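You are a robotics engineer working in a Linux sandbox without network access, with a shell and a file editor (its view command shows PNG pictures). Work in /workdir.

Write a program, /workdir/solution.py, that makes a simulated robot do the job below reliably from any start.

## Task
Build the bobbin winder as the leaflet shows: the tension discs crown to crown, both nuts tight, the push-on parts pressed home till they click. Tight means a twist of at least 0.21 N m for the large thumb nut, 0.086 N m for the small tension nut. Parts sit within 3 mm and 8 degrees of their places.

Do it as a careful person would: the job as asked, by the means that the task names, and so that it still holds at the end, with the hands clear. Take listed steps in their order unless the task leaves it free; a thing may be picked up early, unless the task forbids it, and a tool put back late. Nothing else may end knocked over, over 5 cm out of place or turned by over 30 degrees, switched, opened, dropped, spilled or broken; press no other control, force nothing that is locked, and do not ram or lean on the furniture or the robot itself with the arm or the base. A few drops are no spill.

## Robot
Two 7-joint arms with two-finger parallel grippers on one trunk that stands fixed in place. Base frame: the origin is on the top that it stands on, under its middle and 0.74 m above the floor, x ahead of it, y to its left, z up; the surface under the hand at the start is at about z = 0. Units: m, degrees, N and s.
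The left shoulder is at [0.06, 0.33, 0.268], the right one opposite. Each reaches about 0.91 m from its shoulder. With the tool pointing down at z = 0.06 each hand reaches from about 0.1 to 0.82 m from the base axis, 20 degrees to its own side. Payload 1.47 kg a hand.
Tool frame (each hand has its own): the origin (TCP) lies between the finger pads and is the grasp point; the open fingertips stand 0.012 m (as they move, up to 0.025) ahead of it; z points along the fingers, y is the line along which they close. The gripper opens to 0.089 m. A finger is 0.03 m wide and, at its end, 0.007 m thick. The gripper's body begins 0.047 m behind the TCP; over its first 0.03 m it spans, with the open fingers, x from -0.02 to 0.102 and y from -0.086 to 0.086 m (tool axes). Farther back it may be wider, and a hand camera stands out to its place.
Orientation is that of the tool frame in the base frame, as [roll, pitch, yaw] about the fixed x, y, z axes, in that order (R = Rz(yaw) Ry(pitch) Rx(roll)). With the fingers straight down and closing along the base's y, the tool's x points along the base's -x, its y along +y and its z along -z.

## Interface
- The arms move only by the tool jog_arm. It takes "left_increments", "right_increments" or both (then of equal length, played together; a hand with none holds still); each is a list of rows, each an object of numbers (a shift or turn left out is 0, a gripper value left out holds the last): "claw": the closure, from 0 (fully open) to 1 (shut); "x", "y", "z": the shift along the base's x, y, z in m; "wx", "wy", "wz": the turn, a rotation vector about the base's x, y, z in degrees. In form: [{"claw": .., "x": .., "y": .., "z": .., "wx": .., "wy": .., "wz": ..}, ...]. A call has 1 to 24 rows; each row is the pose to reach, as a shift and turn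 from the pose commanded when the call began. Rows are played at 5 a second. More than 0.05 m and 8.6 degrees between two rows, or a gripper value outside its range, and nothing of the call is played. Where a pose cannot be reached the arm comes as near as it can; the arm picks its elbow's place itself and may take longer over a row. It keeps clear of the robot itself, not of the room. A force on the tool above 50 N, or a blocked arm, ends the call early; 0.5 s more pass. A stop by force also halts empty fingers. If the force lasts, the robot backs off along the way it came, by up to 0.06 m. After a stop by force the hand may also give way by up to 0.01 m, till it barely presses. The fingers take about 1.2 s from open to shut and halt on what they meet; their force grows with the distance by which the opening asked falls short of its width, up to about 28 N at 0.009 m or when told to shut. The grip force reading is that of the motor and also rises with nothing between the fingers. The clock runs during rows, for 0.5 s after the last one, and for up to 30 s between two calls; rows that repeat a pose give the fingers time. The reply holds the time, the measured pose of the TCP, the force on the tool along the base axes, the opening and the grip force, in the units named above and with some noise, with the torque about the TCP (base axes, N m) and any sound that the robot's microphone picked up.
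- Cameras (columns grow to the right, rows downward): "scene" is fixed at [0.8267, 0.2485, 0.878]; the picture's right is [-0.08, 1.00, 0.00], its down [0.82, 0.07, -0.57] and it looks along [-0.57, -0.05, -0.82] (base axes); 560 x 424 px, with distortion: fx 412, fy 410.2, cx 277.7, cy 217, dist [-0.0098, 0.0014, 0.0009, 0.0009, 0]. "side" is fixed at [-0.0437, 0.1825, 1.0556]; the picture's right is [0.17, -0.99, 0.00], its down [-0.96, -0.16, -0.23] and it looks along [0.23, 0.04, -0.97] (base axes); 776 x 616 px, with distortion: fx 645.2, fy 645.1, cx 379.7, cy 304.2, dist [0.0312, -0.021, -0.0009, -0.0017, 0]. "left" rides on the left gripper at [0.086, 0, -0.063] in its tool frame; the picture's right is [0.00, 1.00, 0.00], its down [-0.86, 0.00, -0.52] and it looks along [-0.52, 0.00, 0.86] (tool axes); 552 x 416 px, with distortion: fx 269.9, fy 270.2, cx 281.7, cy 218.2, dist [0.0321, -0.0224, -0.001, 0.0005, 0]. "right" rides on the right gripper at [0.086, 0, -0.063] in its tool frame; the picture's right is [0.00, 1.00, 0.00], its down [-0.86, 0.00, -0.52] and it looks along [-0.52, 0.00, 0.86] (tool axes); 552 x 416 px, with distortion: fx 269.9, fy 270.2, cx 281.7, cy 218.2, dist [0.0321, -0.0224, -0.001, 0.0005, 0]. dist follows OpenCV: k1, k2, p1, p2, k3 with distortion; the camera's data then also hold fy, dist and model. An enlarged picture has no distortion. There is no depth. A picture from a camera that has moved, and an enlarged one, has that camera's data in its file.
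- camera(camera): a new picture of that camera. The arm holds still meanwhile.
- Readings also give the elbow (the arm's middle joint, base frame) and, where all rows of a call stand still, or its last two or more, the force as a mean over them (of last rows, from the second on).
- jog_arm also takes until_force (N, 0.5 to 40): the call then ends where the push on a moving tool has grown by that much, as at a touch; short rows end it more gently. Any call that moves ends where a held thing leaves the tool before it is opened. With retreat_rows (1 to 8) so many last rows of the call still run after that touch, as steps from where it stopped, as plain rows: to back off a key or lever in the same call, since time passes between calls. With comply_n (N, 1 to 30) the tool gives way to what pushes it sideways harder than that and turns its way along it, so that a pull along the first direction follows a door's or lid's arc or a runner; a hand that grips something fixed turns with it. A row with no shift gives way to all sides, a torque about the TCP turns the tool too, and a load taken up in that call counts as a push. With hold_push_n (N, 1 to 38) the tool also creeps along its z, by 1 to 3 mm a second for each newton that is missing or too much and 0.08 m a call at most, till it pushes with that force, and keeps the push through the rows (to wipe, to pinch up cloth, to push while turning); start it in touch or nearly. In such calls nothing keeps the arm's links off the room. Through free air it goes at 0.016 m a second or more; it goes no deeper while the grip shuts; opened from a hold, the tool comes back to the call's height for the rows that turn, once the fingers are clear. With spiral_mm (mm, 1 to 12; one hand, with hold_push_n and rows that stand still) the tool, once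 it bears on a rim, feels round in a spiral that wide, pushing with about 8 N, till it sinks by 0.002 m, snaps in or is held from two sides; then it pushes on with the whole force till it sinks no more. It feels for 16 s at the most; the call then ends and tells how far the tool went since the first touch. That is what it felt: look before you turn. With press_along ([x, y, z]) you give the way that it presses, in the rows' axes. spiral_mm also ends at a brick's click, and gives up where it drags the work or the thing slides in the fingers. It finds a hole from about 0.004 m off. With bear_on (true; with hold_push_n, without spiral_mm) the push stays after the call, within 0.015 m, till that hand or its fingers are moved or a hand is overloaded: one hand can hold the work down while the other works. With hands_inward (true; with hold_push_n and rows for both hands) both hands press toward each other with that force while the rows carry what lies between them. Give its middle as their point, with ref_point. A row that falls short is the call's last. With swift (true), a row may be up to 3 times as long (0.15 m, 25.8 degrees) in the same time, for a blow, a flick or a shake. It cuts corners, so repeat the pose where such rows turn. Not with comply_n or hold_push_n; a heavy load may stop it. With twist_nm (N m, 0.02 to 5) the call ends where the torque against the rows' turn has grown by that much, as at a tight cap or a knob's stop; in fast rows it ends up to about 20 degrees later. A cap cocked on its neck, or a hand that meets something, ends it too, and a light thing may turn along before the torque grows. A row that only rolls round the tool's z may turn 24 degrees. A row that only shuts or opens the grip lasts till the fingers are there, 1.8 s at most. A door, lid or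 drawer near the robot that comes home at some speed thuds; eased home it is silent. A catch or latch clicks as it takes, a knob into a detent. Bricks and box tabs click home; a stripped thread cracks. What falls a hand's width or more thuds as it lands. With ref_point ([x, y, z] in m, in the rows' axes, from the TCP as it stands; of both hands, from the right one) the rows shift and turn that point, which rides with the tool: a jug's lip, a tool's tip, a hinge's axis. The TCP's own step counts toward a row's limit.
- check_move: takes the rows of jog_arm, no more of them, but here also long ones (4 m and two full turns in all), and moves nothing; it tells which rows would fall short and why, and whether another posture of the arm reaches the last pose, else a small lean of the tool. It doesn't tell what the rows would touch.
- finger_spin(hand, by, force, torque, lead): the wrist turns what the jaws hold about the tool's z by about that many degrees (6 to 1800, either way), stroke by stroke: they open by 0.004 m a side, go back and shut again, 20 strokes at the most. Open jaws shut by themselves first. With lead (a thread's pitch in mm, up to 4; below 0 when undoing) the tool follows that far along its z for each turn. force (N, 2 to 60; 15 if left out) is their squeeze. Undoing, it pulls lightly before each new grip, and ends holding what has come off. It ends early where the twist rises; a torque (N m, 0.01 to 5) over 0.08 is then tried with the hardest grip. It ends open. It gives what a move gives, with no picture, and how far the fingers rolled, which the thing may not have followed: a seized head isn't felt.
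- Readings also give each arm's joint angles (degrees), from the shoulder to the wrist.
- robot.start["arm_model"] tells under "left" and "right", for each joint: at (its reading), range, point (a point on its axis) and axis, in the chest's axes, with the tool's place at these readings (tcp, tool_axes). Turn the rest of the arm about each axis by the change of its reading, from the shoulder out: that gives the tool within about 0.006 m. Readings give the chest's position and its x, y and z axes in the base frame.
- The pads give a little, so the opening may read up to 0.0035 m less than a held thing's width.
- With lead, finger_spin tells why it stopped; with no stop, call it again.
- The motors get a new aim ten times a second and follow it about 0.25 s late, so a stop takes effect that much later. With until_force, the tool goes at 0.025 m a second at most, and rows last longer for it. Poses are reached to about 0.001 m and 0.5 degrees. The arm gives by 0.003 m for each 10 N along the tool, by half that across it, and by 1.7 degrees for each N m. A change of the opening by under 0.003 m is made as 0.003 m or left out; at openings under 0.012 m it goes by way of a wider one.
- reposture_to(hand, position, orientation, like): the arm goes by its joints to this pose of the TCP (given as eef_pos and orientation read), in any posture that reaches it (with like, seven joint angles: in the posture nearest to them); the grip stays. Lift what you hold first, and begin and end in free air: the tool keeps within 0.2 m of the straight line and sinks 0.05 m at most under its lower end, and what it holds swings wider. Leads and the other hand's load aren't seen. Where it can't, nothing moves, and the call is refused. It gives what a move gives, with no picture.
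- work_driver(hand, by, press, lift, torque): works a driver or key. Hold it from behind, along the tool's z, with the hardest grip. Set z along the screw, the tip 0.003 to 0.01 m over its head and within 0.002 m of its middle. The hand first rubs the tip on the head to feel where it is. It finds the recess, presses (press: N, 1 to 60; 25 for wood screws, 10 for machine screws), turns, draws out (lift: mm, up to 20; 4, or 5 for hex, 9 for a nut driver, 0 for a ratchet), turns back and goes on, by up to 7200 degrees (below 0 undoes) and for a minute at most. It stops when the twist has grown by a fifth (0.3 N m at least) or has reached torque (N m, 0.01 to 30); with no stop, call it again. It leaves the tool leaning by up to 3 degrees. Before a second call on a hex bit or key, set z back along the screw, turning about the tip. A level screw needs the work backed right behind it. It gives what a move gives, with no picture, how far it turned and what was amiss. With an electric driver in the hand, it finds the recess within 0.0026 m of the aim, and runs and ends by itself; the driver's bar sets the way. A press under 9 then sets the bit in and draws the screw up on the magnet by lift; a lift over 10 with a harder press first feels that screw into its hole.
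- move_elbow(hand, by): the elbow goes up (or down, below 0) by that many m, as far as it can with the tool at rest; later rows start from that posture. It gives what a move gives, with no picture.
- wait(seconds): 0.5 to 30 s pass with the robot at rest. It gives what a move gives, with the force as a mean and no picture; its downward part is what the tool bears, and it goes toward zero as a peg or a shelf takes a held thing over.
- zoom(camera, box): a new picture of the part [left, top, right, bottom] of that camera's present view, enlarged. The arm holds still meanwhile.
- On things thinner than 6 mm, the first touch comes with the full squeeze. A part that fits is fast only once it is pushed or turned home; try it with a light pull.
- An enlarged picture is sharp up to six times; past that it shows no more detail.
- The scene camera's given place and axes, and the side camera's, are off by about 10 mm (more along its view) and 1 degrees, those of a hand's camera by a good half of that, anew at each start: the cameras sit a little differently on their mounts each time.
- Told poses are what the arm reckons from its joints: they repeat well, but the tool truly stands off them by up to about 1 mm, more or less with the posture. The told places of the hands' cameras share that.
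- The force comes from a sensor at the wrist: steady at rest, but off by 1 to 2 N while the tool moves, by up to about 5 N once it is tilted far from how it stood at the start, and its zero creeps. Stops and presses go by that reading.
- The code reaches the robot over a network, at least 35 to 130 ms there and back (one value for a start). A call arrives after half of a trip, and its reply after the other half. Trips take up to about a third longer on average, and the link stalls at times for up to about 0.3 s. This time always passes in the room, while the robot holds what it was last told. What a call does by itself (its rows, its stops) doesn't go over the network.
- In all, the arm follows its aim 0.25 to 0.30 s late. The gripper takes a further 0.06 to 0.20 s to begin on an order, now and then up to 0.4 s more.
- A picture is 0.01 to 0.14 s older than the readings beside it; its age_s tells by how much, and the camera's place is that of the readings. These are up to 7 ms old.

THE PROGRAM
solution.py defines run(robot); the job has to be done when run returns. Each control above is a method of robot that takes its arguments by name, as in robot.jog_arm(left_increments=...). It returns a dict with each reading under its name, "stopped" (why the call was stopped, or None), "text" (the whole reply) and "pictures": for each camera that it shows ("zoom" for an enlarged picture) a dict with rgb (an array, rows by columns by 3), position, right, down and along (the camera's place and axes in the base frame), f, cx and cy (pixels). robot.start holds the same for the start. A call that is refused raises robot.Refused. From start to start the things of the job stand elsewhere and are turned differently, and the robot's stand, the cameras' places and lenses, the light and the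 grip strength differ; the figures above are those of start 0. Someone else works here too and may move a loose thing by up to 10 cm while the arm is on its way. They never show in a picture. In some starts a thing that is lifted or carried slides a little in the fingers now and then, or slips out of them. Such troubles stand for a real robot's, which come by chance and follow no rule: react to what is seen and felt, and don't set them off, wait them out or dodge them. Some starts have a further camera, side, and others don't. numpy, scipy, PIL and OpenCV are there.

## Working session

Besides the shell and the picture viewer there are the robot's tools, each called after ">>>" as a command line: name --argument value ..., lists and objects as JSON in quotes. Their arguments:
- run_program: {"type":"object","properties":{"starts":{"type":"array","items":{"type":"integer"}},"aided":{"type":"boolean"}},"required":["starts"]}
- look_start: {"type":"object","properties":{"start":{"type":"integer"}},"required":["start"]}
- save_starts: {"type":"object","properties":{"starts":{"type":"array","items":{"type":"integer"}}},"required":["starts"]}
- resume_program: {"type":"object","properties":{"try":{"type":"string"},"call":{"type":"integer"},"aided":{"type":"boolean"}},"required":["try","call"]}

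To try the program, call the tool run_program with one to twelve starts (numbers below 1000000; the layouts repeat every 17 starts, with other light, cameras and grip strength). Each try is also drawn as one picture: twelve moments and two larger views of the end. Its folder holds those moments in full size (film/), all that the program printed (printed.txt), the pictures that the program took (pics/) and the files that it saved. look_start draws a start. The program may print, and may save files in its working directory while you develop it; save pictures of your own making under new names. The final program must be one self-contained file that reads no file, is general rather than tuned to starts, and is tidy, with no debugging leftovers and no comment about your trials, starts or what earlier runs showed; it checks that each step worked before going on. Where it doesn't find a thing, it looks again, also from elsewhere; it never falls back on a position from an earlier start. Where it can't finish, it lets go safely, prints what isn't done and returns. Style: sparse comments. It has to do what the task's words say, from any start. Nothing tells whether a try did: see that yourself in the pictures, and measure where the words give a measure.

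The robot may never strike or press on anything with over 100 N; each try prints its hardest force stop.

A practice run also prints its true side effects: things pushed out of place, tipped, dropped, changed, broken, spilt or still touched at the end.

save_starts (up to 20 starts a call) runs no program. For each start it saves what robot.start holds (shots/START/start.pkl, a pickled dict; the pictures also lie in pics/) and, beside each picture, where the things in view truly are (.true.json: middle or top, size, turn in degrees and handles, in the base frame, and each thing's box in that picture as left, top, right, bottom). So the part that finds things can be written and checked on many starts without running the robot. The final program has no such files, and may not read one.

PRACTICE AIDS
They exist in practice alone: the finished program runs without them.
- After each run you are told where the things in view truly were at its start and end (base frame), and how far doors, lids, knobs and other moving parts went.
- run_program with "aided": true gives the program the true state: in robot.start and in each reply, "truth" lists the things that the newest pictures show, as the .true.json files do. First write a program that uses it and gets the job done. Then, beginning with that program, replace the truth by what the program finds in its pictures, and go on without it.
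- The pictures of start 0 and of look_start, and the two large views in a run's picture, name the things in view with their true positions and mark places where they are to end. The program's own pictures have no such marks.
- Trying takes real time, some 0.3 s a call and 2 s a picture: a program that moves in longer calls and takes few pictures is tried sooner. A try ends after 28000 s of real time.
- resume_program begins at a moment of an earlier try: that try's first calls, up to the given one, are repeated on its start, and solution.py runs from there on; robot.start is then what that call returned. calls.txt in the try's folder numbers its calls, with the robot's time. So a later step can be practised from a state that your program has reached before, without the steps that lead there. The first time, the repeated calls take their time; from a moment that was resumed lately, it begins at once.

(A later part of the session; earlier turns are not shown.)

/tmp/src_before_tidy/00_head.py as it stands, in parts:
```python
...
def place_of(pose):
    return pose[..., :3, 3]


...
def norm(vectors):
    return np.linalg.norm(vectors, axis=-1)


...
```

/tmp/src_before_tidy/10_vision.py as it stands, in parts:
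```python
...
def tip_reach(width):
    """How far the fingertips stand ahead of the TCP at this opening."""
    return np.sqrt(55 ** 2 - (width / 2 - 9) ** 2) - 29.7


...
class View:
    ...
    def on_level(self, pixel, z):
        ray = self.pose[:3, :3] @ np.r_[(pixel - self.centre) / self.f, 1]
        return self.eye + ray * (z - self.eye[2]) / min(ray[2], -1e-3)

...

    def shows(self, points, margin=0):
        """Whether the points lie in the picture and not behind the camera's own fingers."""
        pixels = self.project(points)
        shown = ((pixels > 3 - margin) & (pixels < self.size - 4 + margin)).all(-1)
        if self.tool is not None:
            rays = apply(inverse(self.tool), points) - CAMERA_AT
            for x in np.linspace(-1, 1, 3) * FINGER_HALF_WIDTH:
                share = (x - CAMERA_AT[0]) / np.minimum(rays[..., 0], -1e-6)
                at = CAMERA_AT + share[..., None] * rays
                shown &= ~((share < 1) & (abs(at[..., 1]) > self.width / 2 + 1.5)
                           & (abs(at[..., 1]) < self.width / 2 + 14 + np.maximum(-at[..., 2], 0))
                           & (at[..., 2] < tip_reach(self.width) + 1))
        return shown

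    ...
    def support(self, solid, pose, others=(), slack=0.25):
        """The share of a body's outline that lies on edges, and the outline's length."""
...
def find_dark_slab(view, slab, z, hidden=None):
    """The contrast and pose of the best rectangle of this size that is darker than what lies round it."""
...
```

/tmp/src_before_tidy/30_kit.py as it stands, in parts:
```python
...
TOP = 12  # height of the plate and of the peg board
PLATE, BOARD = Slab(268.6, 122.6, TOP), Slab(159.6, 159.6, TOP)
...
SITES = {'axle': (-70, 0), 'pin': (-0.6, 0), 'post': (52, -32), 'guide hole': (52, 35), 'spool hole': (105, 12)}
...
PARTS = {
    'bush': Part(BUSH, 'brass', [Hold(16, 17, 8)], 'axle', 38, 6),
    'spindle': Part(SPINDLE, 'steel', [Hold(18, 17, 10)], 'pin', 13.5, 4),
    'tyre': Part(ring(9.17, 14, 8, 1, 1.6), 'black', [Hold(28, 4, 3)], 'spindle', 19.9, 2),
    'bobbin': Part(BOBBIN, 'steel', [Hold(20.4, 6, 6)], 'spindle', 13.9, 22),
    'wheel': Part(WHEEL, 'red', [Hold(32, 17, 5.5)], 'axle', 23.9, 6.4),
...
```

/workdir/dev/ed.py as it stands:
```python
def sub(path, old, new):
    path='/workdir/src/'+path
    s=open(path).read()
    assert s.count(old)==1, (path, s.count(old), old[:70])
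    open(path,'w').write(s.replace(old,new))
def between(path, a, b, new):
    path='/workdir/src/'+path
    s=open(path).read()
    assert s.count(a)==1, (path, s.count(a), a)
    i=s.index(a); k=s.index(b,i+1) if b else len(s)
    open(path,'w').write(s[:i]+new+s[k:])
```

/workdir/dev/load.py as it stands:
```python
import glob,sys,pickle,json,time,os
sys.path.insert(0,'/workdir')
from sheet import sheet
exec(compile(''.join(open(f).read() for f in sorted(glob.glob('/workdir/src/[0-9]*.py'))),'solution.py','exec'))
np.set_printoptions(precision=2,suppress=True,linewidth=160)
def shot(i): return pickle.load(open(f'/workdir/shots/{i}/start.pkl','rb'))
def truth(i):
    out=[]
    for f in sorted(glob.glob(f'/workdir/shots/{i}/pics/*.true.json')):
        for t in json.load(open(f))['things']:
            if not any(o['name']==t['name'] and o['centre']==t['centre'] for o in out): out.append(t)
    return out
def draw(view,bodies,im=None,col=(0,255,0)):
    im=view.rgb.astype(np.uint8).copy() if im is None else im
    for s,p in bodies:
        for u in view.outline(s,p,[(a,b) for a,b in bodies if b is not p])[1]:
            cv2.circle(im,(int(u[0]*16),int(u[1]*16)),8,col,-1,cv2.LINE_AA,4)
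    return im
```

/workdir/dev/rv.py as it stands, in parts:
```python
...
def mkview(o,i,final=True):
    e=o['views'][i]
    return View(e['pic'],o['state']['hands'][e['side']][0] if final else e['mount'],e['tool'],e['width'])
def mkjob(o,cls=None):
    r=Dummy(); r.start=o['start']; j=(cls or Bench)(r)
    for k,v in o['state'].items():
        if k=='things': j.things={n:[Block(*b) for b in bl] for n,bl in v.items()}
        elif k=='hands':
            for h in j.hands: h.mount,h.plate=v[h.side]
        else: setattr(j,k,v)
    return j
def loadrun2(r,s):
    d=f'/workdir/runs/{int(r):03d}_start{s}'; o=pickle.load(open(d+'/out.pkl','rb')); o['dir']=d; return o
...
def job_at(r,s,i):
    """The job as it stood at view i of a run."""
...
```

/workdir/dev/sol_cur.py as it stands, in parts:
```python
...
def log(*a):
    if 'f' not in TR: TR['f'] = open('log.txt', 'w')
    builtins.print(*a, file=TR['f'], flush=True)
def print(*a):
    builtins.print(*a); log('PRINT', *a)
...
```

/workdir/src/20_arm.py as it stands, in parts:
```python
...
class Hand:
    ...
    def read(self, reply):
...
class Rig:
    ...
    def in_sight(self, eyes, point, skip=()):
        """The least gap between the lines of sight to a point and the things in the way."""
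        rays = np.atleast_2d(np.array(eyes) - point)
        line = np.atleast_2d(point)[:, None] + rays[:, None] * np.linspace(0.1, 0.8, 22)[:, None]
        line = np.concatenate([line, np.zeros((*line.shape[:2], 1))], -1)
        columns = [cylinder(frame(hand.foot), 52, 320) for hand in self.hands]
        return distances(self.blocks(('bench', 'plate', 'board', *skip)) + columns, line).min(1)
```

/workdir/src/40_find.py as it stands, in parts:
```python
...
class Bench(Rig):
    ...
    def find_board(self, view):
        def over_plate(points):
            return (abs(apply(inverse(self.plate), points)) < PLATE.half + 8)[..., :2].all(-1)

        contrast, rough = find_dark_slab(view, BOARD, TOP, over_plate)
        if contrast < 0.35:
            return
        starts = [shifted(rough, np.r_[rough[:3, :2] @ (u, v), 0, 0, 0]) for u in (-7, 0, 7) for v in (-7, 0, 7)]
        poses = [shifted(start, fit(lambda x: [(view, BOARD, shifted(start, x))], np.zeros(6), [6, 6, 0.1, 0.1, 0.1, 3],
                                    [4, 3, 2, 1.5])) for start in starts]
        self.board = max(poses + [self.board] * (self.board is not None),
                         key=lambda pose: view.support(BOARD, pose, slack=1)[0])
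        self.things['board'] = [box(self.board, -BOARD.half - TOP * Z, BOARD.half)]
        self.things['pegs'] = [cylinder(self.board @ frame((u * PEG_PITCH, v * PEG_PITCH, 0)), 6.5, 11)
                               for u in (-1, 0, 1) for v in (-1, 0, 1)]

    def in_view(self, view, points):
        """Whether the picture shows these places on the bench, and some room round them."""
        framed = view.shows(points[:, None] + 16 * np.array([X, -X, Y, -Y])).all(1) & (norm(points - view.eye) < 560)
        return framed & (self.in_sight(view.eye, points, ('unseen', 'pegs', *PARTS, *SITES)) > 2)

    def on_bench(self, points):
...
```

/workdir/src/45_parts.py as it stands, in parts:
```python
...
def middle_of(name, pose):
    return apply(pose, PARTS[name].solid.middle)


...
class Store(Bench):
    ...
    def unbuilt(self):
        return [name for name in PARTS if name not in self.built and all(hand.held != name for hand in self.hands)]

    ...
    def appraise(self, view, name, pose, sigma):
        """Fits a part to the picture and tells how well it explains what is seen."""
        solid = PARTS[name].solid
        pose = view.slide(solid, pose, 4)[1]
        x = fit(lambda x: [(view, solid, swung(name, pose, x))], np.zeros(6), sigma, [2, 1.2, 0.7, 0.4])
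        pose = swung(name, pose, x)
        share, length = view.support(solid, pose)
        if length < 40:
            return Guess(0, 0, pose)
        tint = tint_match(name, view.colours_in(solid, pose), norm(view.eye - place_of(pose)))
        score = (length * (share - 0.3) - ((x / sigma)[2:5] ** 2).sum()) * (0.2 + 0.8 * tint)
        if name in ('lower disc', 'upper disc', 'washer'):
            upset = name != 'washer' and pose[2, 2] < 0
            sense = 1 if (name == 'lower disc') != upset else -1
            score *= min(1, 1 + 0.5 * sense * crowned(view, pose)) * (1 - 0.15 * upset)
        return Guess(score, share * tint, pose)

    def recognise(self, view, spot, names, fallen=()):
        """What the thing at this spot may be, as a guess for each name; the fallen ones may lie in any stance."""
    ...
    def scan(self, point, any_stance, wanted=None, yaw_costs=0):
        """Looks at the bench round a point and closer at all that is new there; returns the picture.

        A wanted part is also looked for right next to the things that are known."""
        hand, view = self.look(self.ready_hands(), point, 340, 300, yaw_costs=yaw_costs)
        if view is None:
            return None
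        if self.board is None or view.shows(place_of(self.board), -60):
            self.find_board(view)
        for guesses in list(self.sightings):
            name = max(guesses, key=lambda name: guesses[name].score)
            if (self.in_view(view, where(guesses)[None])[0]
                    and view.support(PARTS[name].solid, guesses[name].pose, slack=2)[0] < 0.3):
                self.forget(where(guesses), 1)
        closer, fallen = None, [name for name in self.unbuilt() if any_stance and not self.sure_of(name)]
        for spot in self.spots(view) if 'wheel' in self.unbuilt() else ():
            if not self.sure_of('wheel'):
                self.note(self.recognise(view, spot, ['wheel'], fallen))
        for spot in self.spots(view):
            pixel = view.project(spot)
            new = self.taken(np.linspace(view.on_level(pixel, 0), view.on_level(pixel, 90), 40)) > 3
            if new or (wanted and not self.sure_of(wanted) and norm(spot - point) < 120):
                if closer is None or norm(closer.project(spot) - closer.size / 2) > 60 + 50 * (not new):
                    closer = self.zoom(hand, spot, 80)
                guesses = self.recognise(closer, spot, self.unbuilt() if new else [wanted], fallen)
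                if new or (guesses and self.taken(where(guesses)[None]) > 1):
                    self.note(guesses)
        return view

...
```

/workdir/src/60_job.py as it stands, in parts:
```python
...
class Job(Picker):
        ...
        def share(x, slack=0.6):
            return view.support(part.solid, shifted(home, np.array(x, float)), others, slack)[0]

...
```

View /workdir/v/a.png

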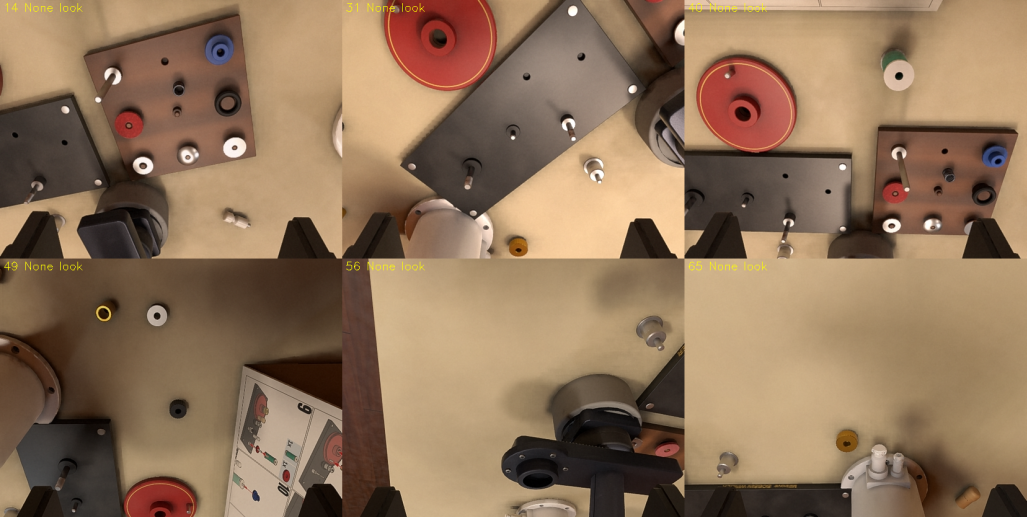

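```bash
cd /workdir; grep -n 'self.board' src/40_find.py; cat > /tmp/e.py <<'EOF'
from ed import *
sub('40_find.py', """        contrast, rough = find_dark_slab(view, BOARD, TOP, over_plate)
        if contrast < 0.35:
            return
""", """        def share(pose):
            return view.support(BOARD, pose, slack=1)[0]

        if self.board_share > 0.6 and not view.shows(place_of(self.board), -60):
            return
        contrast, rough = find_dark_slab(view, BOARD, TOP, over_plate)
        if contrast < 0.35:
            return
""")
sub('40_find.py', """        self.board = max(poses + [self.board] * (self.board is not None),
                         key=lambda pose: view.support(BOARD, pose, slack=1)[0])
""", """        found = max(poses, key=share)
        if self.board is not None and share(found) < max(share(self.board), min(self.board_share, 0.6)):
            return
        self.board, self.board_share = found, share(found)
""")
sub('45_parts.py', """        if self.board is None or view.shows(place_of(self.board), -60):
            self.find_board(view)
""", """        self.find_board(view)
""")
sub('45_parts.py', """        if length < 40:
""", """        if length < 40 or not view.shows(middle_of(name, pose), 500):
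""")
EOF
cd dev; PYTHONPATH=. python3 /tmp/e.py; sed -n '/^class Bench/,/def look/p' ../src/40_find.py | head -20
```

```text
13:        self.plate = self.room = self.board = self.leaflet = None
171:        self.board = max(poses + [self.board] * (self.board is not None),
173:        self.things['board'] = [box(self.board, -BOARD.half - TOP * Z, BOARD.half)]
174:        self.things['pegs'] = [cylinder(self.board @ frame((u * PEG_PITCH, v * PEG_PITCH, 0)), 6.5, 11)
class Bench(Rig):
    """Finds the plate, the leaflet, the peg board and the loose parts."""

    def __init__(self, robot):
        super().__init__(robot)
        self.plate = self.room = self.board = self.leaflet = None
        self.start_shape = np.vstack([self.body(hand, hand.joints)[0] for hand in self.hands])

    def ready_hands(self):
        return sorted((hand for hand in self.hands if hand.plate is not None), key=lambda hand: hand is not self.busy)

    def look(self, hands, point, distance, span, yaws=YAWS, yaw_costs=0, skip=()):
```

```bash
cd /workdir; cat > /tmp/e.py <<'EOF'
from ed import *
sub('40_find.py', """        self.plate = self.room = self.board = self.leaflet = None
""", """        self.plate = self.room = self.board = self.leaflet = None
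        self.board_share = 0
""")
sub('40_find.py', """            return view.support(BOARD, pose, slack=1)[0]
""", """            found, length = view.support(BOARD, pose, slack=1)
            return found * min(1, length / 150)
""")
EOF
cd dev; PYTHONPATH=. python3 /tmp/e.py; cat > t_bd.py <<'EOF'
from rv import *
import re
for r,s in [(44,72),(44,63),(44,64),(44,65),(44,68),(44,71),(43,61),(31,21),(31,38),(31,55)]:
    o=loadrun2(r,s); j=mkjob(o,Job); good=j.board.copy(); j.board=None; j.board_share=0; out=[]
    for i in map(int,re.findall(r'^ +view (\d+) .* 300$',open(o['dir']+'/log.txt').read(),re.M)[:9]):
        j.find_board(mkview(o,i))
        out.append('-' if j.board is None else '%.0f/%.2f'%(norm(place_of(j.board-good)),j.board_share))
    print(r,s,' '.join(out))
for i,spot in [(85,[336,-236,8]),(96,[87,61,20]),(111,[265,-336,8]),(114,[135,-150,24]),(82,[135,-150,24])]:
    o,j,h=job_at(44,72,i); v=mkview(o,i)
    g=j.recognise(v,np.array(spot,float),j.unbuilt(),['tyre'])
    print(i,[(n,round(x.score),middle_of(n,x.pose).round(1).tolist()) for n,x in g.items()])
EOF
OMP_NUM_THREADS=1 python3 t_bd.py
```

```text
44 72 1/0.91 1/0.91 0/0.87 0/0.87 0/0.87 0/0.87 0/0.87 3/0.88 0/0.99
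44 63 0/0.98 0/0.98 0/0.98 0/0.98 0/0.98
44 64 1/0.99 1/0.99 1/0.99 1/0.99 0/0.99 0/0.99 0/0.99 0/0.99 0/0.99
44 65 1/0.97 1/0.97 0/0.92 0/0.92 0/0.92 0/0.92 0/0.92 0/0.92 0/0.92
44 68 1/0.92 1/0.92 1/0.92 1/0.92 1/0.92 1/0.92 1/0.92 1/0.92 0/0.85
44 71 2/0.89 2/0.89 2/0.89 2/0.89 0/1.00 0/1.00 0/1.00 0/1.00
43 61 1/0.83 1/0.83 1/0.83 1/0.83 1/0.83 1/0.83 1/0.83 0/0.92 0/0.92
31 21 0/0.91 0/0.91 0/0.91 0/0.91 0/0.91 0/0.91 0/0.91 0/0.91 0/0.91
31 38 0/0.89 0/0.89 0/0.89 0/0.89 0/0.89 0/0.89 0/0.89 0/0.89 0/0.89
31 55 0/0.88 0/0.88 0/0.88 0/0.88 0/0.88 0/0.88 0/0.88 0/0.88 0/0.88
85 [('tyre', 59, [347.1, -247.0, 14.0]), ('spring', 14, [345.8, -241.4, 6.3])]
96 [('tyre', 89, [81.2, 69.9, 26.0])]
111 [('tyre', 43, [271.3, -358.2, 14.0])]
114 [('tyre', 140, [135.2, -149.8, 24.0])]
82 [('tyre', 142, [135.0, -149.6, 24.0])]
```

```bash
cd /workdir; grep -E '=====|MISHAP|EASED|TWISTS|CHECK|PICK|PRESSED|REARR|NUDGE|GRIP' runs/044_start65/log.txt | awk '/===== large/{f=1} /===== knob/{f=0} /===== guide/{f=1} /===== spool pin/{f=0} f' | cut -c1-150
```

```text
===== large nut 445.6 55.338400589
PICK large nut right cost 4.9 lean 0 off [ 0.4   0.21 -0.  ] [0. 0. 0.] grip [ 0.    0.   29.07]
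GRIP large nut rest [ 0.06 -0.35  0.06  0.07  0.4  -0.02] 0.44
PRINT MISHAP 465.7 the large nut slipped out of the fingers
PICK large nut right cost 22.9 lean 35 off [-0.42 -0.25 -0.  ] [-0. -0.  0.] grip [ 4.84  0.   14.73]
GRIP large nut rest [ 0.95  0.12  0.07 -0.04 -0.19  0.61] 0.54
REARRANGE large nut -> 84.0 [ 66.18 137.32  13.61] range(0, 20, 4)
PICK large nut right cost 19.3 lean 35 off [ 1.52  0.64 -0.  ] [ 0. -0.  0.] grip [ 4.84  0.   14.73]
PRINT MISHAP 594.9 the fingers missed the large nut
PICK large nut right cost 25.6 lean 1 off [ 1.98 -0.06  4.82] [1.88 3.03 0.  ] grip [ 4.59  0.   15.87]
PICK large nut left cost 15.9 lean 35 off [-1.72  1.38 -7.6 ] [0.78 2.96 0.  ] grip [-4.84  0.   14.73]
PICK large nut right cost 29.2 lean 2 off [ 0.82 -1.05  7.6 ] [-0.78 -2.96 -0.  ] grip [ 8.22 -0.   18.61]
PICK large nut right cost 14.8 lean 35 off [2.08 0.03 0.  ] [-0. -0. -0.] grip [ 4.84  0.   14.73]
GRIP large nut rest [ 0.14 -0.03 -0.01 -0.03 -0.13  0.54] 0.50
REARRANGE large nut -> 105.00000000000001 [ 94.65 165.66  17.28] range(0, 20, 4)
PICK large nut right cost 18.8 lean 19 off [-0.66  0.6  -0.  ] [-0.   -0.    0.64] grip [-17.8    0.    23.72]
GRIP large nut rest [ 0.75  0.04  0.03  0.01 -0.08  0.57] 0.48
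REARRANGE large nut -> 18.82934148788091 [184.79 222.38   2.9 ] (0, 2, 4)
PICK large nut right cost 5.1 lean 0 off [-1.97  0.02 -4.72] [-0.48  1.61  0.  ] grip [ 0.   -0.   29.07]
PICK large nut right cost 4.0 lean 2 off [ 0.33 -0.02  0.26] [-0.13 -0.2   0.01] grip [ 0.   -0.   31.08]
GRIP large nut rest [-2.69  0.22 -0.09 -0.04 -0.36 -0.  ] 0.56
GRIP large nut  [ 0.02  0.18  0.01  0.   -0.26  0.01] 0.59
EASED large nut h 7.38 way 11.3 lift 0.0 snaps 0
TWISTS large nut [0.   0.   0.   0.   0.01 0.   0.   0.   0.   0.   0.   0.   0.   0.   0.   0.   0.   0.   0.   0.  ] over seat 6.7
CHECK large nut [ 0.08 -0.04 -0.24  0.44  0.73 -0.  ] 0.22
CHECK large nut [-0.09  0.   -0.3   0.96  0.43 -0.  ] 0.20
CHECK large nut [ 0.02 -0.06  0.98 -0.18  0.01  0.  ] 0.20
CHECK large nut [ 0.05  0.05 -0.02  0.31  0.58  0.  ] 0.20
PRINT MISHAP 917.8 the large nut is not in its place
PICK large nut right cost 18.2 lean 30 off [ 0.82 -0.5   0.  ] [ 0.    0.   -0.42] grip [-0.91 -0.   24.02]
PICK large nut right cost 23.1 lean 30 off [-0.13  0.05 -0.  ] [-0.   -0.   -0.02] grip [-0.91 -0.   24.02]
GRIP large nut rest [-0.08  0.    0.01  0.01  0.34 -0.5 ] 0.49
REARRANGE large nut -> 37.65868297576182 [ 69.39 137.32   6.18] (0, 2, 4)
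PICK large nut right cost 3.1 lean 0 off [ 0.28  0.3  -0.  ] [0. 0. 0.] grip [ 0.    0.   29.07]
GRIP large nut rest [ 0.29  0.02  0.07  0.04  0.59 -0.02] 0.56
GRIP large nut  [-0.02  0.01  0.04 -0.01  0.25  0.03] 0.47
EASED large nut h 7.64 way 11.3 lift 0.0 snaps 0
TWISTS large nut [0.   0.37] over seat 0.2
CHECK large nut [ 0.38 -0.27 -1.49  1.01 -0.69  0.01] 0.79
===== guide post 1642.6 338.861750024
PICK guide post left cost 18.1 lean 26 off [-1.79  0.11  0.  ] [ 0.   -0.   -0.31] grip [-22.46  -0.    36.52]
GRIP guide post rest [ 0.82 -0.05  0.05 -0.01 -0.02 -0.37] 0.51
PRINT MISHAP 1674.4 the guide post cannot be put on as it was held
PICK guide post right cost 8.5 lean 45 off [ 0.73 -0.01  0.  ] [-0.   -0.    0.36] grip [15.75  0.   47.1 ]
GRIP guide post rest [ 0.26  0.06  0.03 -0.03 -0.1   0.77] 0.74
GRIP guide post  [-0.02  0.01 -0.02  0.   -0.04 -0.05] 0.81
EASED guide post h 0.20 way 8 lift 0.0 snaps 1
CHECK guide post [-0.14  0.08  0.12 -0.05  0.    0.  ] 0.71
```

```bash
cd /workdir/dev; cat > t_mask.py <<'EOF'
from rv import *
o=loadrun2(44,72); ims=[]
for i in (85,96,83,82):
    v=mkview(o,i); im=v.rgb.astype(np.uint8).copy(); print(v.width)
    for a in range(4,im.shape[1],8):
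        for b in range(4,im.shape[0],8):
            if not v.shows(v.on_level(np.array([a,b],float),8),500): cv2.circle(im,(a,b),1,(0,255,0),-1)
    ims.append(cv2.resize(im,None,fx=0.8,fy=0.8))
cv2.imwrite('../v/a.png',np.vstack([np.hstack(ims[:2]),np.hstack(ims[2:])])[...,::-1])
EOF
OMP_NUM_THREADS=1 python3 t_mask.py; sed -n 5,14p ../src/10_vision.py
```

```text
88.9
88.9
88.9
38.9
CAMERA_AT = np.array([86.0, 0, -63])
CAMERA = frame(CAMERA_AT, -31.15 * Y) @ frame(turn=90 * Z)
FINGER_HALF_WIDTH = 15


def tip_reach(width):
    """How far the fingertips stand ahead of the TCP at this opening."""
    return np.sqrt(55 ** 2 - (width / 2 - 9) ** 2) - 29.7
```

View /workdir/v/a.png

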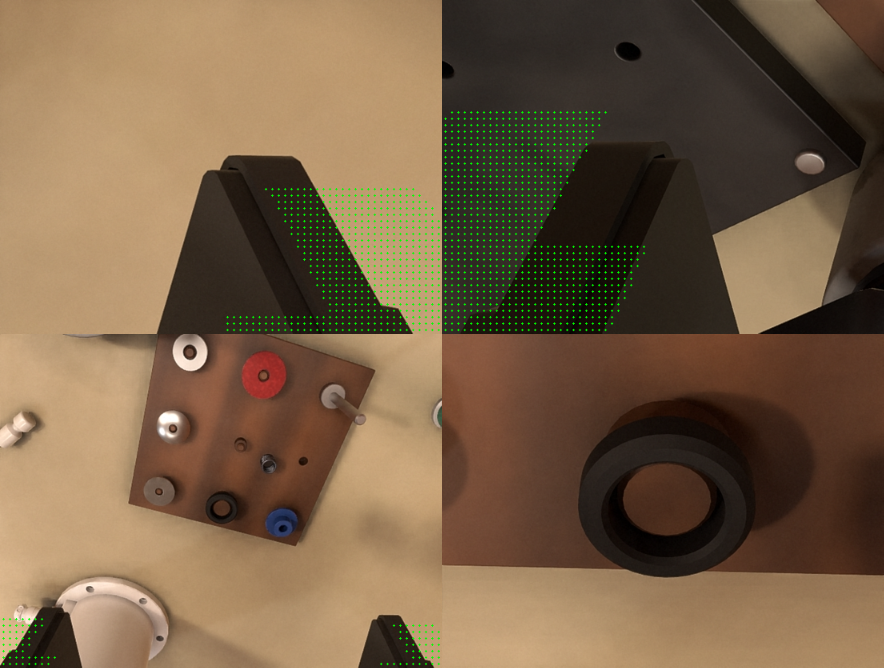

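```bash
cd /workdir; cat > /tmp/e.py <<'EOF'
from ed import *
sub('45_parts.py', """        if length < 40 or not view.shows(middle_of(name, pose), 500):
""", """        if length < 40:
""")
sub('10_vision.py', """    def shows(self, points, margin=0):
        \"\"\"Whether the points lie in the picture and not behind the camera's own fingers.\"\"\"
""", """    def shows(self, points, margin=0, spare=0):
        \"\"\"Whether the points lie in the picture and not behind the camera's own fingers, with some mm to spare.\"\"\"
""")
sub('10_vision.py', """                shown &= ~((share < 1) & (abs(at[..., 1]) > self.width / 2 + 1.5)
""", """                shown &= ~((share < 1) & (abs(at[..., 1]) > self.width / 2 + 1.5 - spare)
""")
sub('10_vision.py', """                           & (at[..., 2] < tip_reach(self.width) + 1))
""", """                           & (at[..., 2] < tip_reach(self.width) + 1 + spare))
""")
sub('40_find.py', """        framed = view.shows(points[:, None] + 16 * np.array([X, -X, Y, -Y])).all(1) & (norm(points - view.eye) < 560)
        return framed & (self.in_sight(view.eye, points, ('unseen', 'pegs', *PARTS, *SITES)) > 2)
""", """        framed = view.shows(points[:, None] + 16 * np.array([X, -X, Y, -Y]), spare=3).all(1)
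        clear = self.in_sight(view.eye, points, ('unseen', 'pegs', *PARTS, *SITES)) > 2
        return framed & clear & (norm(points - view.eye) < 560)
""")
EOF
cd dev; PYTHONPATH=. python3 /tmp/e.py; cat > t_mask.py <<'EOF'
from rv import *
for i,spot in [(83,[336,-236,8]),(92,[87,61,20]),(108,[265,-336,8]),(83,[135,-150,24])]:
    o,j,h=job_at(44,72,i); print(i,j.in_view(mkview(o,i),np.array([spot],float)))
EOF
OMP_NUM_THREADS=1 python3 t_mask.py; cd ..; ./build.sh dev/trace.py dev/x_drop.py
```

```text
83 [False]
92 [False]
108 [False]
83 [ True]
2362 solution.py
```

>>> run_program --starts '[75,76,77,78]' --aided true

```text
start 75: the program ran to its end; ended at 3402 s after 2643 calls; force stops 3, the hardest at 134 N; side effects: none; picture: runs/045_start75/film.png
truly, at the start (base frame, m): axle bush middle [0.403, 0.252, 0.012], turned -151.0 degrees; drive wheel middle [0.463, 0.122, 0.013], turned -131.0 degrees; flat washer middle [0.099, -0.014, 0.021], turned -135.0 degrees; bobbin spindle middle [0.529, 0.236, 0.018], turned -18.0 degrees; steel bobbin middle [0.253, 0.343, 0.006], turned 60.0 degrees; tension disc middle [0.06, -0.053, 0.022], turned -135.0 degrees; tension disc middle [0.021, -0.092, 0.022], turned -135.0 degrees; tension spring middle [0.104, -0.115, 0.019], turned -135.0 degrees; felt pad middle [0.138, -0.053, 0.022], turned -135.0 degrees; mint thread spool middle [0.36, 0.02, 0.028], turned -54.0 degrees; large thumb nut middle [0.173, 0.192, 0.008], turned -120.0 degrees; crank knob middle [0.32, 0.408, 0.01], turned -179.0 degrees; rubber tyre middle [0.06, -0.131, 0.024], turned -135.0 degrees; small tension nut middle [0.249, 0.28, 0.006], turned 141.0 degrees; guide post middle [0.017, 0.124, 0.007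], turned -21.0 degrees; spool pin middle [0.177, -0.092, 0.047], turned -135.0 degrees
truly, at the end (base frame, m): axle bush middle [0.307, 0.145, 0.03], turned 80.0 degrees; drive wheel middle [0.307, 0.145, 0.031], turned -134.0 degrees; flat washer middle [0.096, 0.077, 0.001], turned 59.0 degrees; bobbin spindle middle [0.259, 0.096, 0.034], turned -17.0 degrees; steel bobbin middle [0.259, 0.095, 0.044], turned -12.0 degrees; tension disc middle [0.199, 0.082, 0.026], turned -40.0 degrees; tension disc middle [0.199, 0.081, 0.03], turned -35.0 degrees; tension spring middle [0.199, 0.081, 0.039], turned -82.0 degrees; felt pad middle [0.193, 0.013, 0.022], turned -3.0 degrees; mint thread spool middle [0.193, 0.012, 0.052], turned -63.0 degrees; large thumb nut middle [0.308, 0.145, 0.049], turned -10.0 degrees; crank knob middle [0.278, 0.114, 0.044], turned 43.0 degrees; rubber tyre middle [0.259, 0.096, 0.022], turned -20.0 degrees; small tension nut middle [0.199, 0.081, 0.052], turned 127.0 degrees; guide post middle [0.246, 0.034, 0.025], turned 136.0 degrees; spool pin middle [0.193, 0.013, 0.047], turned -136.0 degrees
MISHAP 157.3 the bush slipped out of the fingers
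MISHAP 175.7 the bush is not in its place
DROP tyre 284
MISHAP 284.5 the tyre was dropped
MISHAP 665.1 the tyre is not where it was
GAVE UP tyre the tyre is not where it was
DROP wheel 1144
MISHAP 1145.1 the wheel was dropped
MISHAP 1171.4 the wheel slipped out of the fingers
DROP washer 1256
MISHAP 1257.4 the washer was dropped
MISHAP 1278.2 the fingers missed the washer
MISHAP 1301.8 the fingers missed the washer
MISHAP 1322.8 the fingers missed the washer
MISHAP 1344.2 the fingers missed the washer
MISHAP 1365.5 the fingers missed the washer
MISHAP 1387.7 the fingers missed the washer
MISHAP 1414.2 the fingers missed the washer
MISHAP 1434.5 the fingers missed the washer
MISHAP 1455.0 the fingers missed the washer
MISHAP 1475.5 the fingers missed the washer
MISHAP 1495.5 the fingers missed the washer
MISHAP 1516.4 the fingers missed the washer
MISHAP 1537.5 the fingers missed the washer
MISHAP 1558.6 the fingers missed the washer
MISHAP 1580.3 the fingers missed the washer
GAVE UP washer the fingers missed the washer
DROP large nut 1603
MISHAP 1604.5 the large nut was dropped
MISHAP 2102.1 the large nut is not in its place
GAVE UP large nut the large nut was not found
DROP lower disc 2353
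MISHAP 2354.3 the lower disc was dropped
DROP upper disc 2425
MISHAP 2426.5 the upper disc was dropped
DROP spool pin 2836
MISHAP 2837.2 the spool pin was dropped
MISHAP 2940.1 the spool pin is out of reach
DROP felt 3146
MISHAP 3146.9 the felt was dropped
DROP spool 3285
MISHAP 3286.3 the spool was dropped
The bobbin winder is built.
t 3401.9 cpu 683

start 76: the program ran to its end; ended at 4787 s after 3753 calls; force stops 0; side effects: none; picture: runs/045_start76/film.png
truly, at the start (base frame, m): axle bush middle [0.162, 0.15, 0.012], turned -30.0 degrees; drive wheel middle [0.662, 0.242, 0.013], turned -125.0 degrees; flat washer middle [0.156, 0.049, 0.018], turned -134.0 degrees; bobbin spindle middle [0.31, 0.501, 0.018], turned -151.0 degrees; steel bobbin middle [0.479, 0.18, 0.006], turned 170.0 degrees; tension disc middle [0.131, 0.018, 0.022], turned -135.0 degrees; tension disc middle [0.092, -0.021, 0.022], turned -135.0 degrees; tension spring middle [0.15, -0.02, 0.019], turned -130.0 degrees; felt pad middle [0.209, 0.018, 0.022], turned -135.0 degrees; mint thread spool middle [0.374, 0.003, 0.028], turned -133.0 degrees; large thumb nut middle [0.55, 0.335, 0.008], turned 55.0 degrees; crank knob middle [0.481, 0.364, 0.01], turned 17.0 degrees; rubber tyre middle [0.131, -0.06, 0.024], turned -135.0 degrees; small tension nut middle [0.519, 0.218, 0.006], turned -43.0 degrees; guide post middle [0.316, 0.021, 0.007], turned -90.0 degrees; spool pin middle [0.247, -0.021, 0.047], turned -135.0 degrees
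truly, at the end (base frame, m): axle bush middle [0.379, 0.215, 0.03], turned -12.0 degrees; drive wheel middle [0.379, 0.215, 0.032], turned -132.0 degrees; flat washer middle [0.122, 0.054, 0.008], turned -135.0 degrees; bobbin spindle middle [0.329, 0.167, 0.034], turned -62.0 degrees; steel bobbin middle [0.329, 0.166, 0.044], turned 150.0 degrees; tension disc middle [-0.013, 0.223, 0.002], turned -44.0 degrees; tension disc middle [0.092, -0.021, 0.022], turned -135.0 degrees; tension spring middle [0.269, 0.152, 0.031], turned -123.0 degrees; felt pad middle [0.39, -0.057, 0.002], turned -169.0 degrees; mint thread spool middle [0.262, 0.083, 0.048], turned -123.0 degrees; large thumb nut middle [0.378, 0.216, 0.052], turned -112.0 degrees; crank knob middle [0.35, 0.184, 0.045], turned -88.0 degrees; rubber tyre middle [0.329, 0.167, 0.022], turned -54.0 degrees; small tension nut middle [0.269, 0.152, 0.052], turned 67.0 degrees; guide post middle [0.317, 0.105, 0.025], turned -3.0 degrees; spool pin middle [0.262, 0.083, 0.047], turned -71.0 degrees
the fingers missed the lower disc
MISHAP 1237.5 the fingers missed the lower disc
MISHAP 1257.0 the fingers missed the lower disc
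MISHAP 1276.6 the fingers missed the lower disc
MISHAP 1295.9 the fingers missed the lower disc
MISHAP 1314.6 the fingers missed the lower disc
MISHAP 1333.3 the fingers missed the lower disc
MISHAP 1350.8 the fingers missed the lower disc
MISHAP 1369.2 the fingers missed the lower disc
MISHAP 1388.2 the fingers missed the lower disc
MISHAP 1407.4 the fingers missed the lower disc
MISHAP 1427.0 the fingers missed the lower disc
MISHAP 1446.0 the fingers missed the lower disc
GAVE UP lower disc the fingers missed the lower disc
MISHAP 1458.0 the upper disc is not where it was
MISHAP 1679.0 the upper disc is out of reach
MISHAP 1877.8 the upper disc is out of reach
MISHAP 2081.1 the upper disc is out of reach
MISHAP 2295.2 the upper disc is out of reach
MISHAP 2509.6 the upper disc is out of reach
GAVE UP upper disc time cap
MISHAP 2647.5 the spring is not in its place
MISHAP 2855.1 the spring is not where it was
MISHAP 3021.1 the spring is not where it was
MISHAP 3147.5 the spring is not where it was
MISHAP 3338.0 the spring is not where it was
MISHAP 3487.2 the spring is not where it was
MISHAP 3656.9 the spring is not where it was
GAVE UP spring time cap
DROP spool pin 4124
MISHAP 4125.1 the spool pin was dropped
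MISHAP 4251.9 the spool pin is out of reach
MISHAP 4342.6 the spool pin is out of reach
MISHAP 4366.5 the spool pin is not where it was
MISHAP 4461.3 the spool pin is out of reach
MISHAP 4467.9 the spool pin is not where it was
MISHAP 4481.3 the spool pin is not where it was
MISHAP 4485.8 the spool pin is not where it was
MISHAP 4506.1 the spool pin is not where it was
MISHAP 4606.3 the felt is out of reach
MISHAP 4610.8 the felt is out of reach
MISHAP 4615.3 the felt is out of reach
MISHAP 4619.9 the felt is out of reach
MISHAP 4624.5 the felt is out of reach
MISHAP 4628.9 the felt is out of reach
MISHAP 4633.4 the felt is out of reach
MISHAP 4638.1 the felt is out of reach
MISHAP 4642.8 the felt is out of reach
MISHAP 4647.5 the felt is out of reach
MISHAP 4652.2 the felt is out of reach
MISHAP 4657.0 the felt is out of reach
MISHAP 4661.8 the felt is out of reach
MISHAP 4666.6 the felt is out of reach
MISHAP 4671.2 the felt is out of reach
MISHAP 4675.8 the felt is out of reach
GAVE UP felt the felt is out of reach
DROP stopper 4731
MISHAP 4732.2 the stopper was dropped
The bobbin winder is built.
t 4786.7 cpu 1357

start 77: the program ran to its end; ended at 3044 s after 1966 calls; force stops 0; side effects: none; picture: runs/045_start77/film.png
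truly, at the start (base frame, m): axle bush middle [0.499, 0.139, 0.012], turned 92.0 degrees; drive wheel middle [0.534, 0.547, 0.013], turned -149.0 degrees; flat washer middle [0.17, 0.057, 0.021], turned -135.0 degrees; bobbin spindle middle [0.297, 0.318, 0.018], turned 26.0 degrees; steel bobbin middle [0.486, 0.095, 0.006], turned -131.0 degrees; tension disc middle [0.131, 0.018, 0.022], turned -135.0 degrees; tension disc middle [0.092, -0.021, 0.022], turned -135.0 degrees; tension spring middle [0.175, -0.031, 0.019], turned -121.0 degrees; felt pad middle [0.209, 0.018, 0.022], turned -135.0 degrees; mint thread spool middle [0.104, -0.134, 0.028], turned -97.0 degrees; large thumb nut middle [0.309, 0.455, 0.008], turned 19.0 degrees; crank knob middle [0.195, 0.224, 0.01], turned 122.0 degrees; rubber tyre middle [0.131, -0.06, 0.024], turned -135.0 degrees; small tension nut middle [0.484, 0.289, 0.006], turned -86.0 degrees; guide post middle [0.333, 0.047, 0.007], turned 174.0 degrees; spool pin middle [0.247, -0.021, 0.047], turned -135.0 degrees
truly, at the end (base frame, m): axle bush middle [0.378, 0.216, 0.03], turned 68.0 degrees; drive wheel middle [0.378, 0.216, 0.032], turned -135.0 degrees; flat washer middle [0.378, 0.216, 0.043], turned -111.0 degrees; bobbin spindle middle [0.329, 0.166, 0.034], turned -9.0 degrees; steel bobbin middle [0.329, 0.166, 0.044], turned -104.0 degrees; tension disc middle [0.269, 0.152, 0.026], turned -162.0 degrees; tension disc middle [0.058, -0.038, 0.008], turned -13.0 degrees; tension spring middle [0.269, 0.152, 0.035], turned 23.0 degrees; felt pad middle [0.263, 0.083, 0.022], turned -156.0 degrees; mint thread spool middle [0.264, 0.084, 0.052], turned -86.0 degrees; large thumb nut middle [0.378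, 0.216, 0.052], turned -59.0 degrees; crank knob middle [0.348, 0.185, 0.044], turned 17.0 degrees; rubber tyre middle [0.329, 0.166, 0.022], turned -48.0 degrees; small tension nut middle [0.269, 0.152, 0.052], turned -21.0 degrees; guide post middle [0.317, 0.105, 0.025], turned 17.0 degrees; spool pin middle [0.264, 0.083, 0.047], turned -137.0 degrees
MISHAP 178.8 the spindle is not where it was
DROP washer 399
MISHAP 400.8 the washer was dropped
MISHAP 428.9 the fingers missed the washer
MISHAP 480.8 the fingers missed the washer
MISHAP 503.0 the fingers missed the washer
MISHAP 525.3 the fingers missed the washer
DROP knob 812
MISHAP 813.6 the knob was dropped
DROP lower disc 933
MISHAP 934.7 the lower disc was dropped
DROP upper disc 1005
MISHAP 1006.2 the upper disc was dropped
MISHAP 1060.0 the upper disc is out of reach
MISHAP 1107.2 the upper disc is out of reach
MISHAP 1171.8 the upper disc is out of reach
MISHAP 1279.7 the upper disc is out of reach
MISHAP 1352.7 the upper disc is out of reach
MISHAP 1445.4 the upper disc is out of reach
MISHAP 1521.0 the upper disc is out of reach
MISHAP 1584.0 the upper disc is out of reach
MISHAP 1698.6 the upper disc is out of reach
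MISHAP 1775.6 the upper disc is out of reach
MISHAP 1825.1 the upper disc is out of reach
MISHAP 1911.2 the upper disc is out of reach
MISHAP 1963.9 the upper disc is out of reach
MISHAP 2049.2 the upper disc is out of reach
MISHAP 2078.6 the upper disc is out of reach
GAVE UP upper disc the upper disc is out of reach
DROP small nut 2144
MISHAP 2145.2 the small nut was dropped
MISHAP 2163.3 the small nut is not where it was
DROP felt 2685
MISHAP 2686.8 the felt was dropped
DROP stopper 2810
MISHAP 2811.1 the stopper was dropped
The bobbin winder is built.
t 3043.6 cpu 713

start 78: the program ran to its end; ended at 3999 s after 3526 calls; force stops 4, the hardest at 50 N; side effects: none; picture: runs/045_start78/film.png
truly, at the start (base frame, m): axle bush middle [0.166, 0.522, 0.012], turned -34.0 degrees; drive wheel middle [0.3, 0.391, 0.013], turned 81.0 degrees; flat washer middle [0.23, 0.01, 0.021], turned -90.0 degrees; bobbin spindle middle [0.358, 0.212, 0.018], turned -67.0 degrees; steel bobbin middle [0.144, 0.248, 0.006], turned -29.0 degrees; tension disc middle [0.23, -0.045, 0.022], turned -90.0 degrees; tension disc middle [0.23, -0.1, 0.022], turned -90.0 degrees; tension spring middle [0.319, -0.038, 0.019], turned -73.0 degrees; felt pad middle [0.285, 0.01, 0.022], turned -90.0 degrees; mint thread spool middle [0.064, 0.145, 0.028], turned 70.0 degrees; large thumb nut middle [0.163, 0.451, 0.008], turned -128.0 degrees; crank knob middle [0.232, 0.512, 0.01], turned 39.0 degrees; rubber tyre middle [0.285, -0.1, 0.024], turned -90.0 degrees; small tension nut middle [0.407, 0.487, 0.006], turned 125.0 degrees; guide post middle [0.523, -0.007, 0.007], turned 158.0 degrees; spool pin middle [0.34, 0.01, 0.047], turned -90.0 degrees
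truly, at the end (base frame, m): axle bush middle [0.265, 0.27, 0.03], turned -121.0 degrees; drive wheel middle [0.265, 0.27, 0.032], turned -89.0 degrees; flat washer middle [0.265, 0.271, 0.043], turned -64.0 degrees; bobbin spindle middle [0.265, 0.201, 0.034], turned 44.0 degrees; steel bobbin middle [0.132, 0.293, 0.006], turned -100.0 degrees; tension disc middle [0.233, 0.148, 0.026], turned 8.0 degrees; tension disc middle [0.155, 0.048, 0.002], turned -120.0 degrees; tension spring middle [0.233, 0.148, 0.035], turned 83.0 degrees; felt pad middle [0.278, 0.095, 0.022], turned -72.0 degrees; mint thread spool middle [0.279, 0.094, 0.052], turned 18.0 degrees; large thumb nut middle [0.213, 0.197, 0.02], turned 29.0 degrees; crank knob middle [0.265, 0.228, 0.044], turned -130.0 degrees; rubber tyre middle [0.265, 0.201, 0.022], turned 117.0 degrees; small tension nut middle [0.233, 0.148, 0.052], turned -55.0 degrees; guide post middle [0.3, 0.148, 0.025], turned -25.0 degrees; spool pin middle [0.278, 0.094, 0.047], turned -92.0 degrees
SHAP 1302.2 the fingers missed the washer
MISHAP 1333.8 the washer slipped out of the fingers
MISHAP 1357.0 the washer is not in its place
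MISHAP 1389.0 the washer slipped out of the fingers
GAVE UP washer the washer slipped out of the fingers
DROP large nut 1495
MISHAP 1496.1 the large nut was dropped
MISHAP 1524.0 the fingers missed the large nut
MISHAP 1554.0 the fingers missed the large nut
MISHAP 1588.8 the fingers missed the large nut
MISHAP 1625.2 the fingers missed the large nut
MISHAP 1661.3 the fingers missed the large nut
MISHAP 1697.9 the fingers missed the large nut
MISHAP 1733.4 the fingers missed the large nut
MISHAP 1768.5 the fingers missed the large nut
MISHAP 1803.0 the fingers missed the large nut
MISHAP 1837.6 the fingers missed the large nut
MISHAP 1871.9 the fingers missed the large nut
MISHAP 1906.8 the fingers missed the large nut
MISHAP 1941.3 the fingers missed the large nut
MISHAP 1975.5 the fingers missed the large nut
MISHAP 2009.8 the fingers missed the large nut
GAVE UP large nut the fingers missed the large nut
DROP knob 2119
MISHAP 2120.5 the knob was dropped
DROP lower disc 2305
MISHAP 2306.2 the lower disc was dropped
MISHAP 2325.7 the fingers missed the lower disc
MISHAP 2346.2 the fingers missed the lower disc
MISHAP 2367.4 the fingers missed the lower disc
MISHAP 2387.8 the fingers missed the lower disc
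MISHAP 2410.4 the fingers missed the lower disc
MISHAP 2435.2 the fingers missed the lower disc
MISHAP 2481.7 the lower disc is out of reach
DROP upper disc 2549
MISHAP 2550.9 the upper disc was dropped
MISHAP 2636.3 the fingers missed the upper disc
MISHAP 2693.3 the fingers missed the upper disc
MISHAP 2747.2 the fingers missed the upper disc
MISHAP 2802.5 the fingers missed the upper disc
MISHAP 2857.2 the fingers missed the upper disc
MISHAP 2911.5 the fingers missed the upper disc
MISHAP 2967.5 the fingers missed the upper disc
MISHAP 3022.4 the fingers missed the upper disc
MISHAP 3076.9 the fingers missed the upper disc
MISHAP 3130.6 the fingers missed the upper disc
MISHAP 3185.2 the fingers missed the upper disc
MISHAP 3240.5 the fingers missed the upper disc
MISHAP 3294.5 the fingers missed the upper disc
MISHAP 3348.6 the fingers missed the upper disc
MISHAP 3402.7 the fingers missed the upper disc
GAVE UP upper disc the fingers missed the upper disc
DROP spring 3424
MISHAP 3425.2 the spring was dropped
DROP small nut 3514
MISHAP 3515.6 the small nut was dropped
The bobbin winder is built.
t 3998.8 cpu 1369
```

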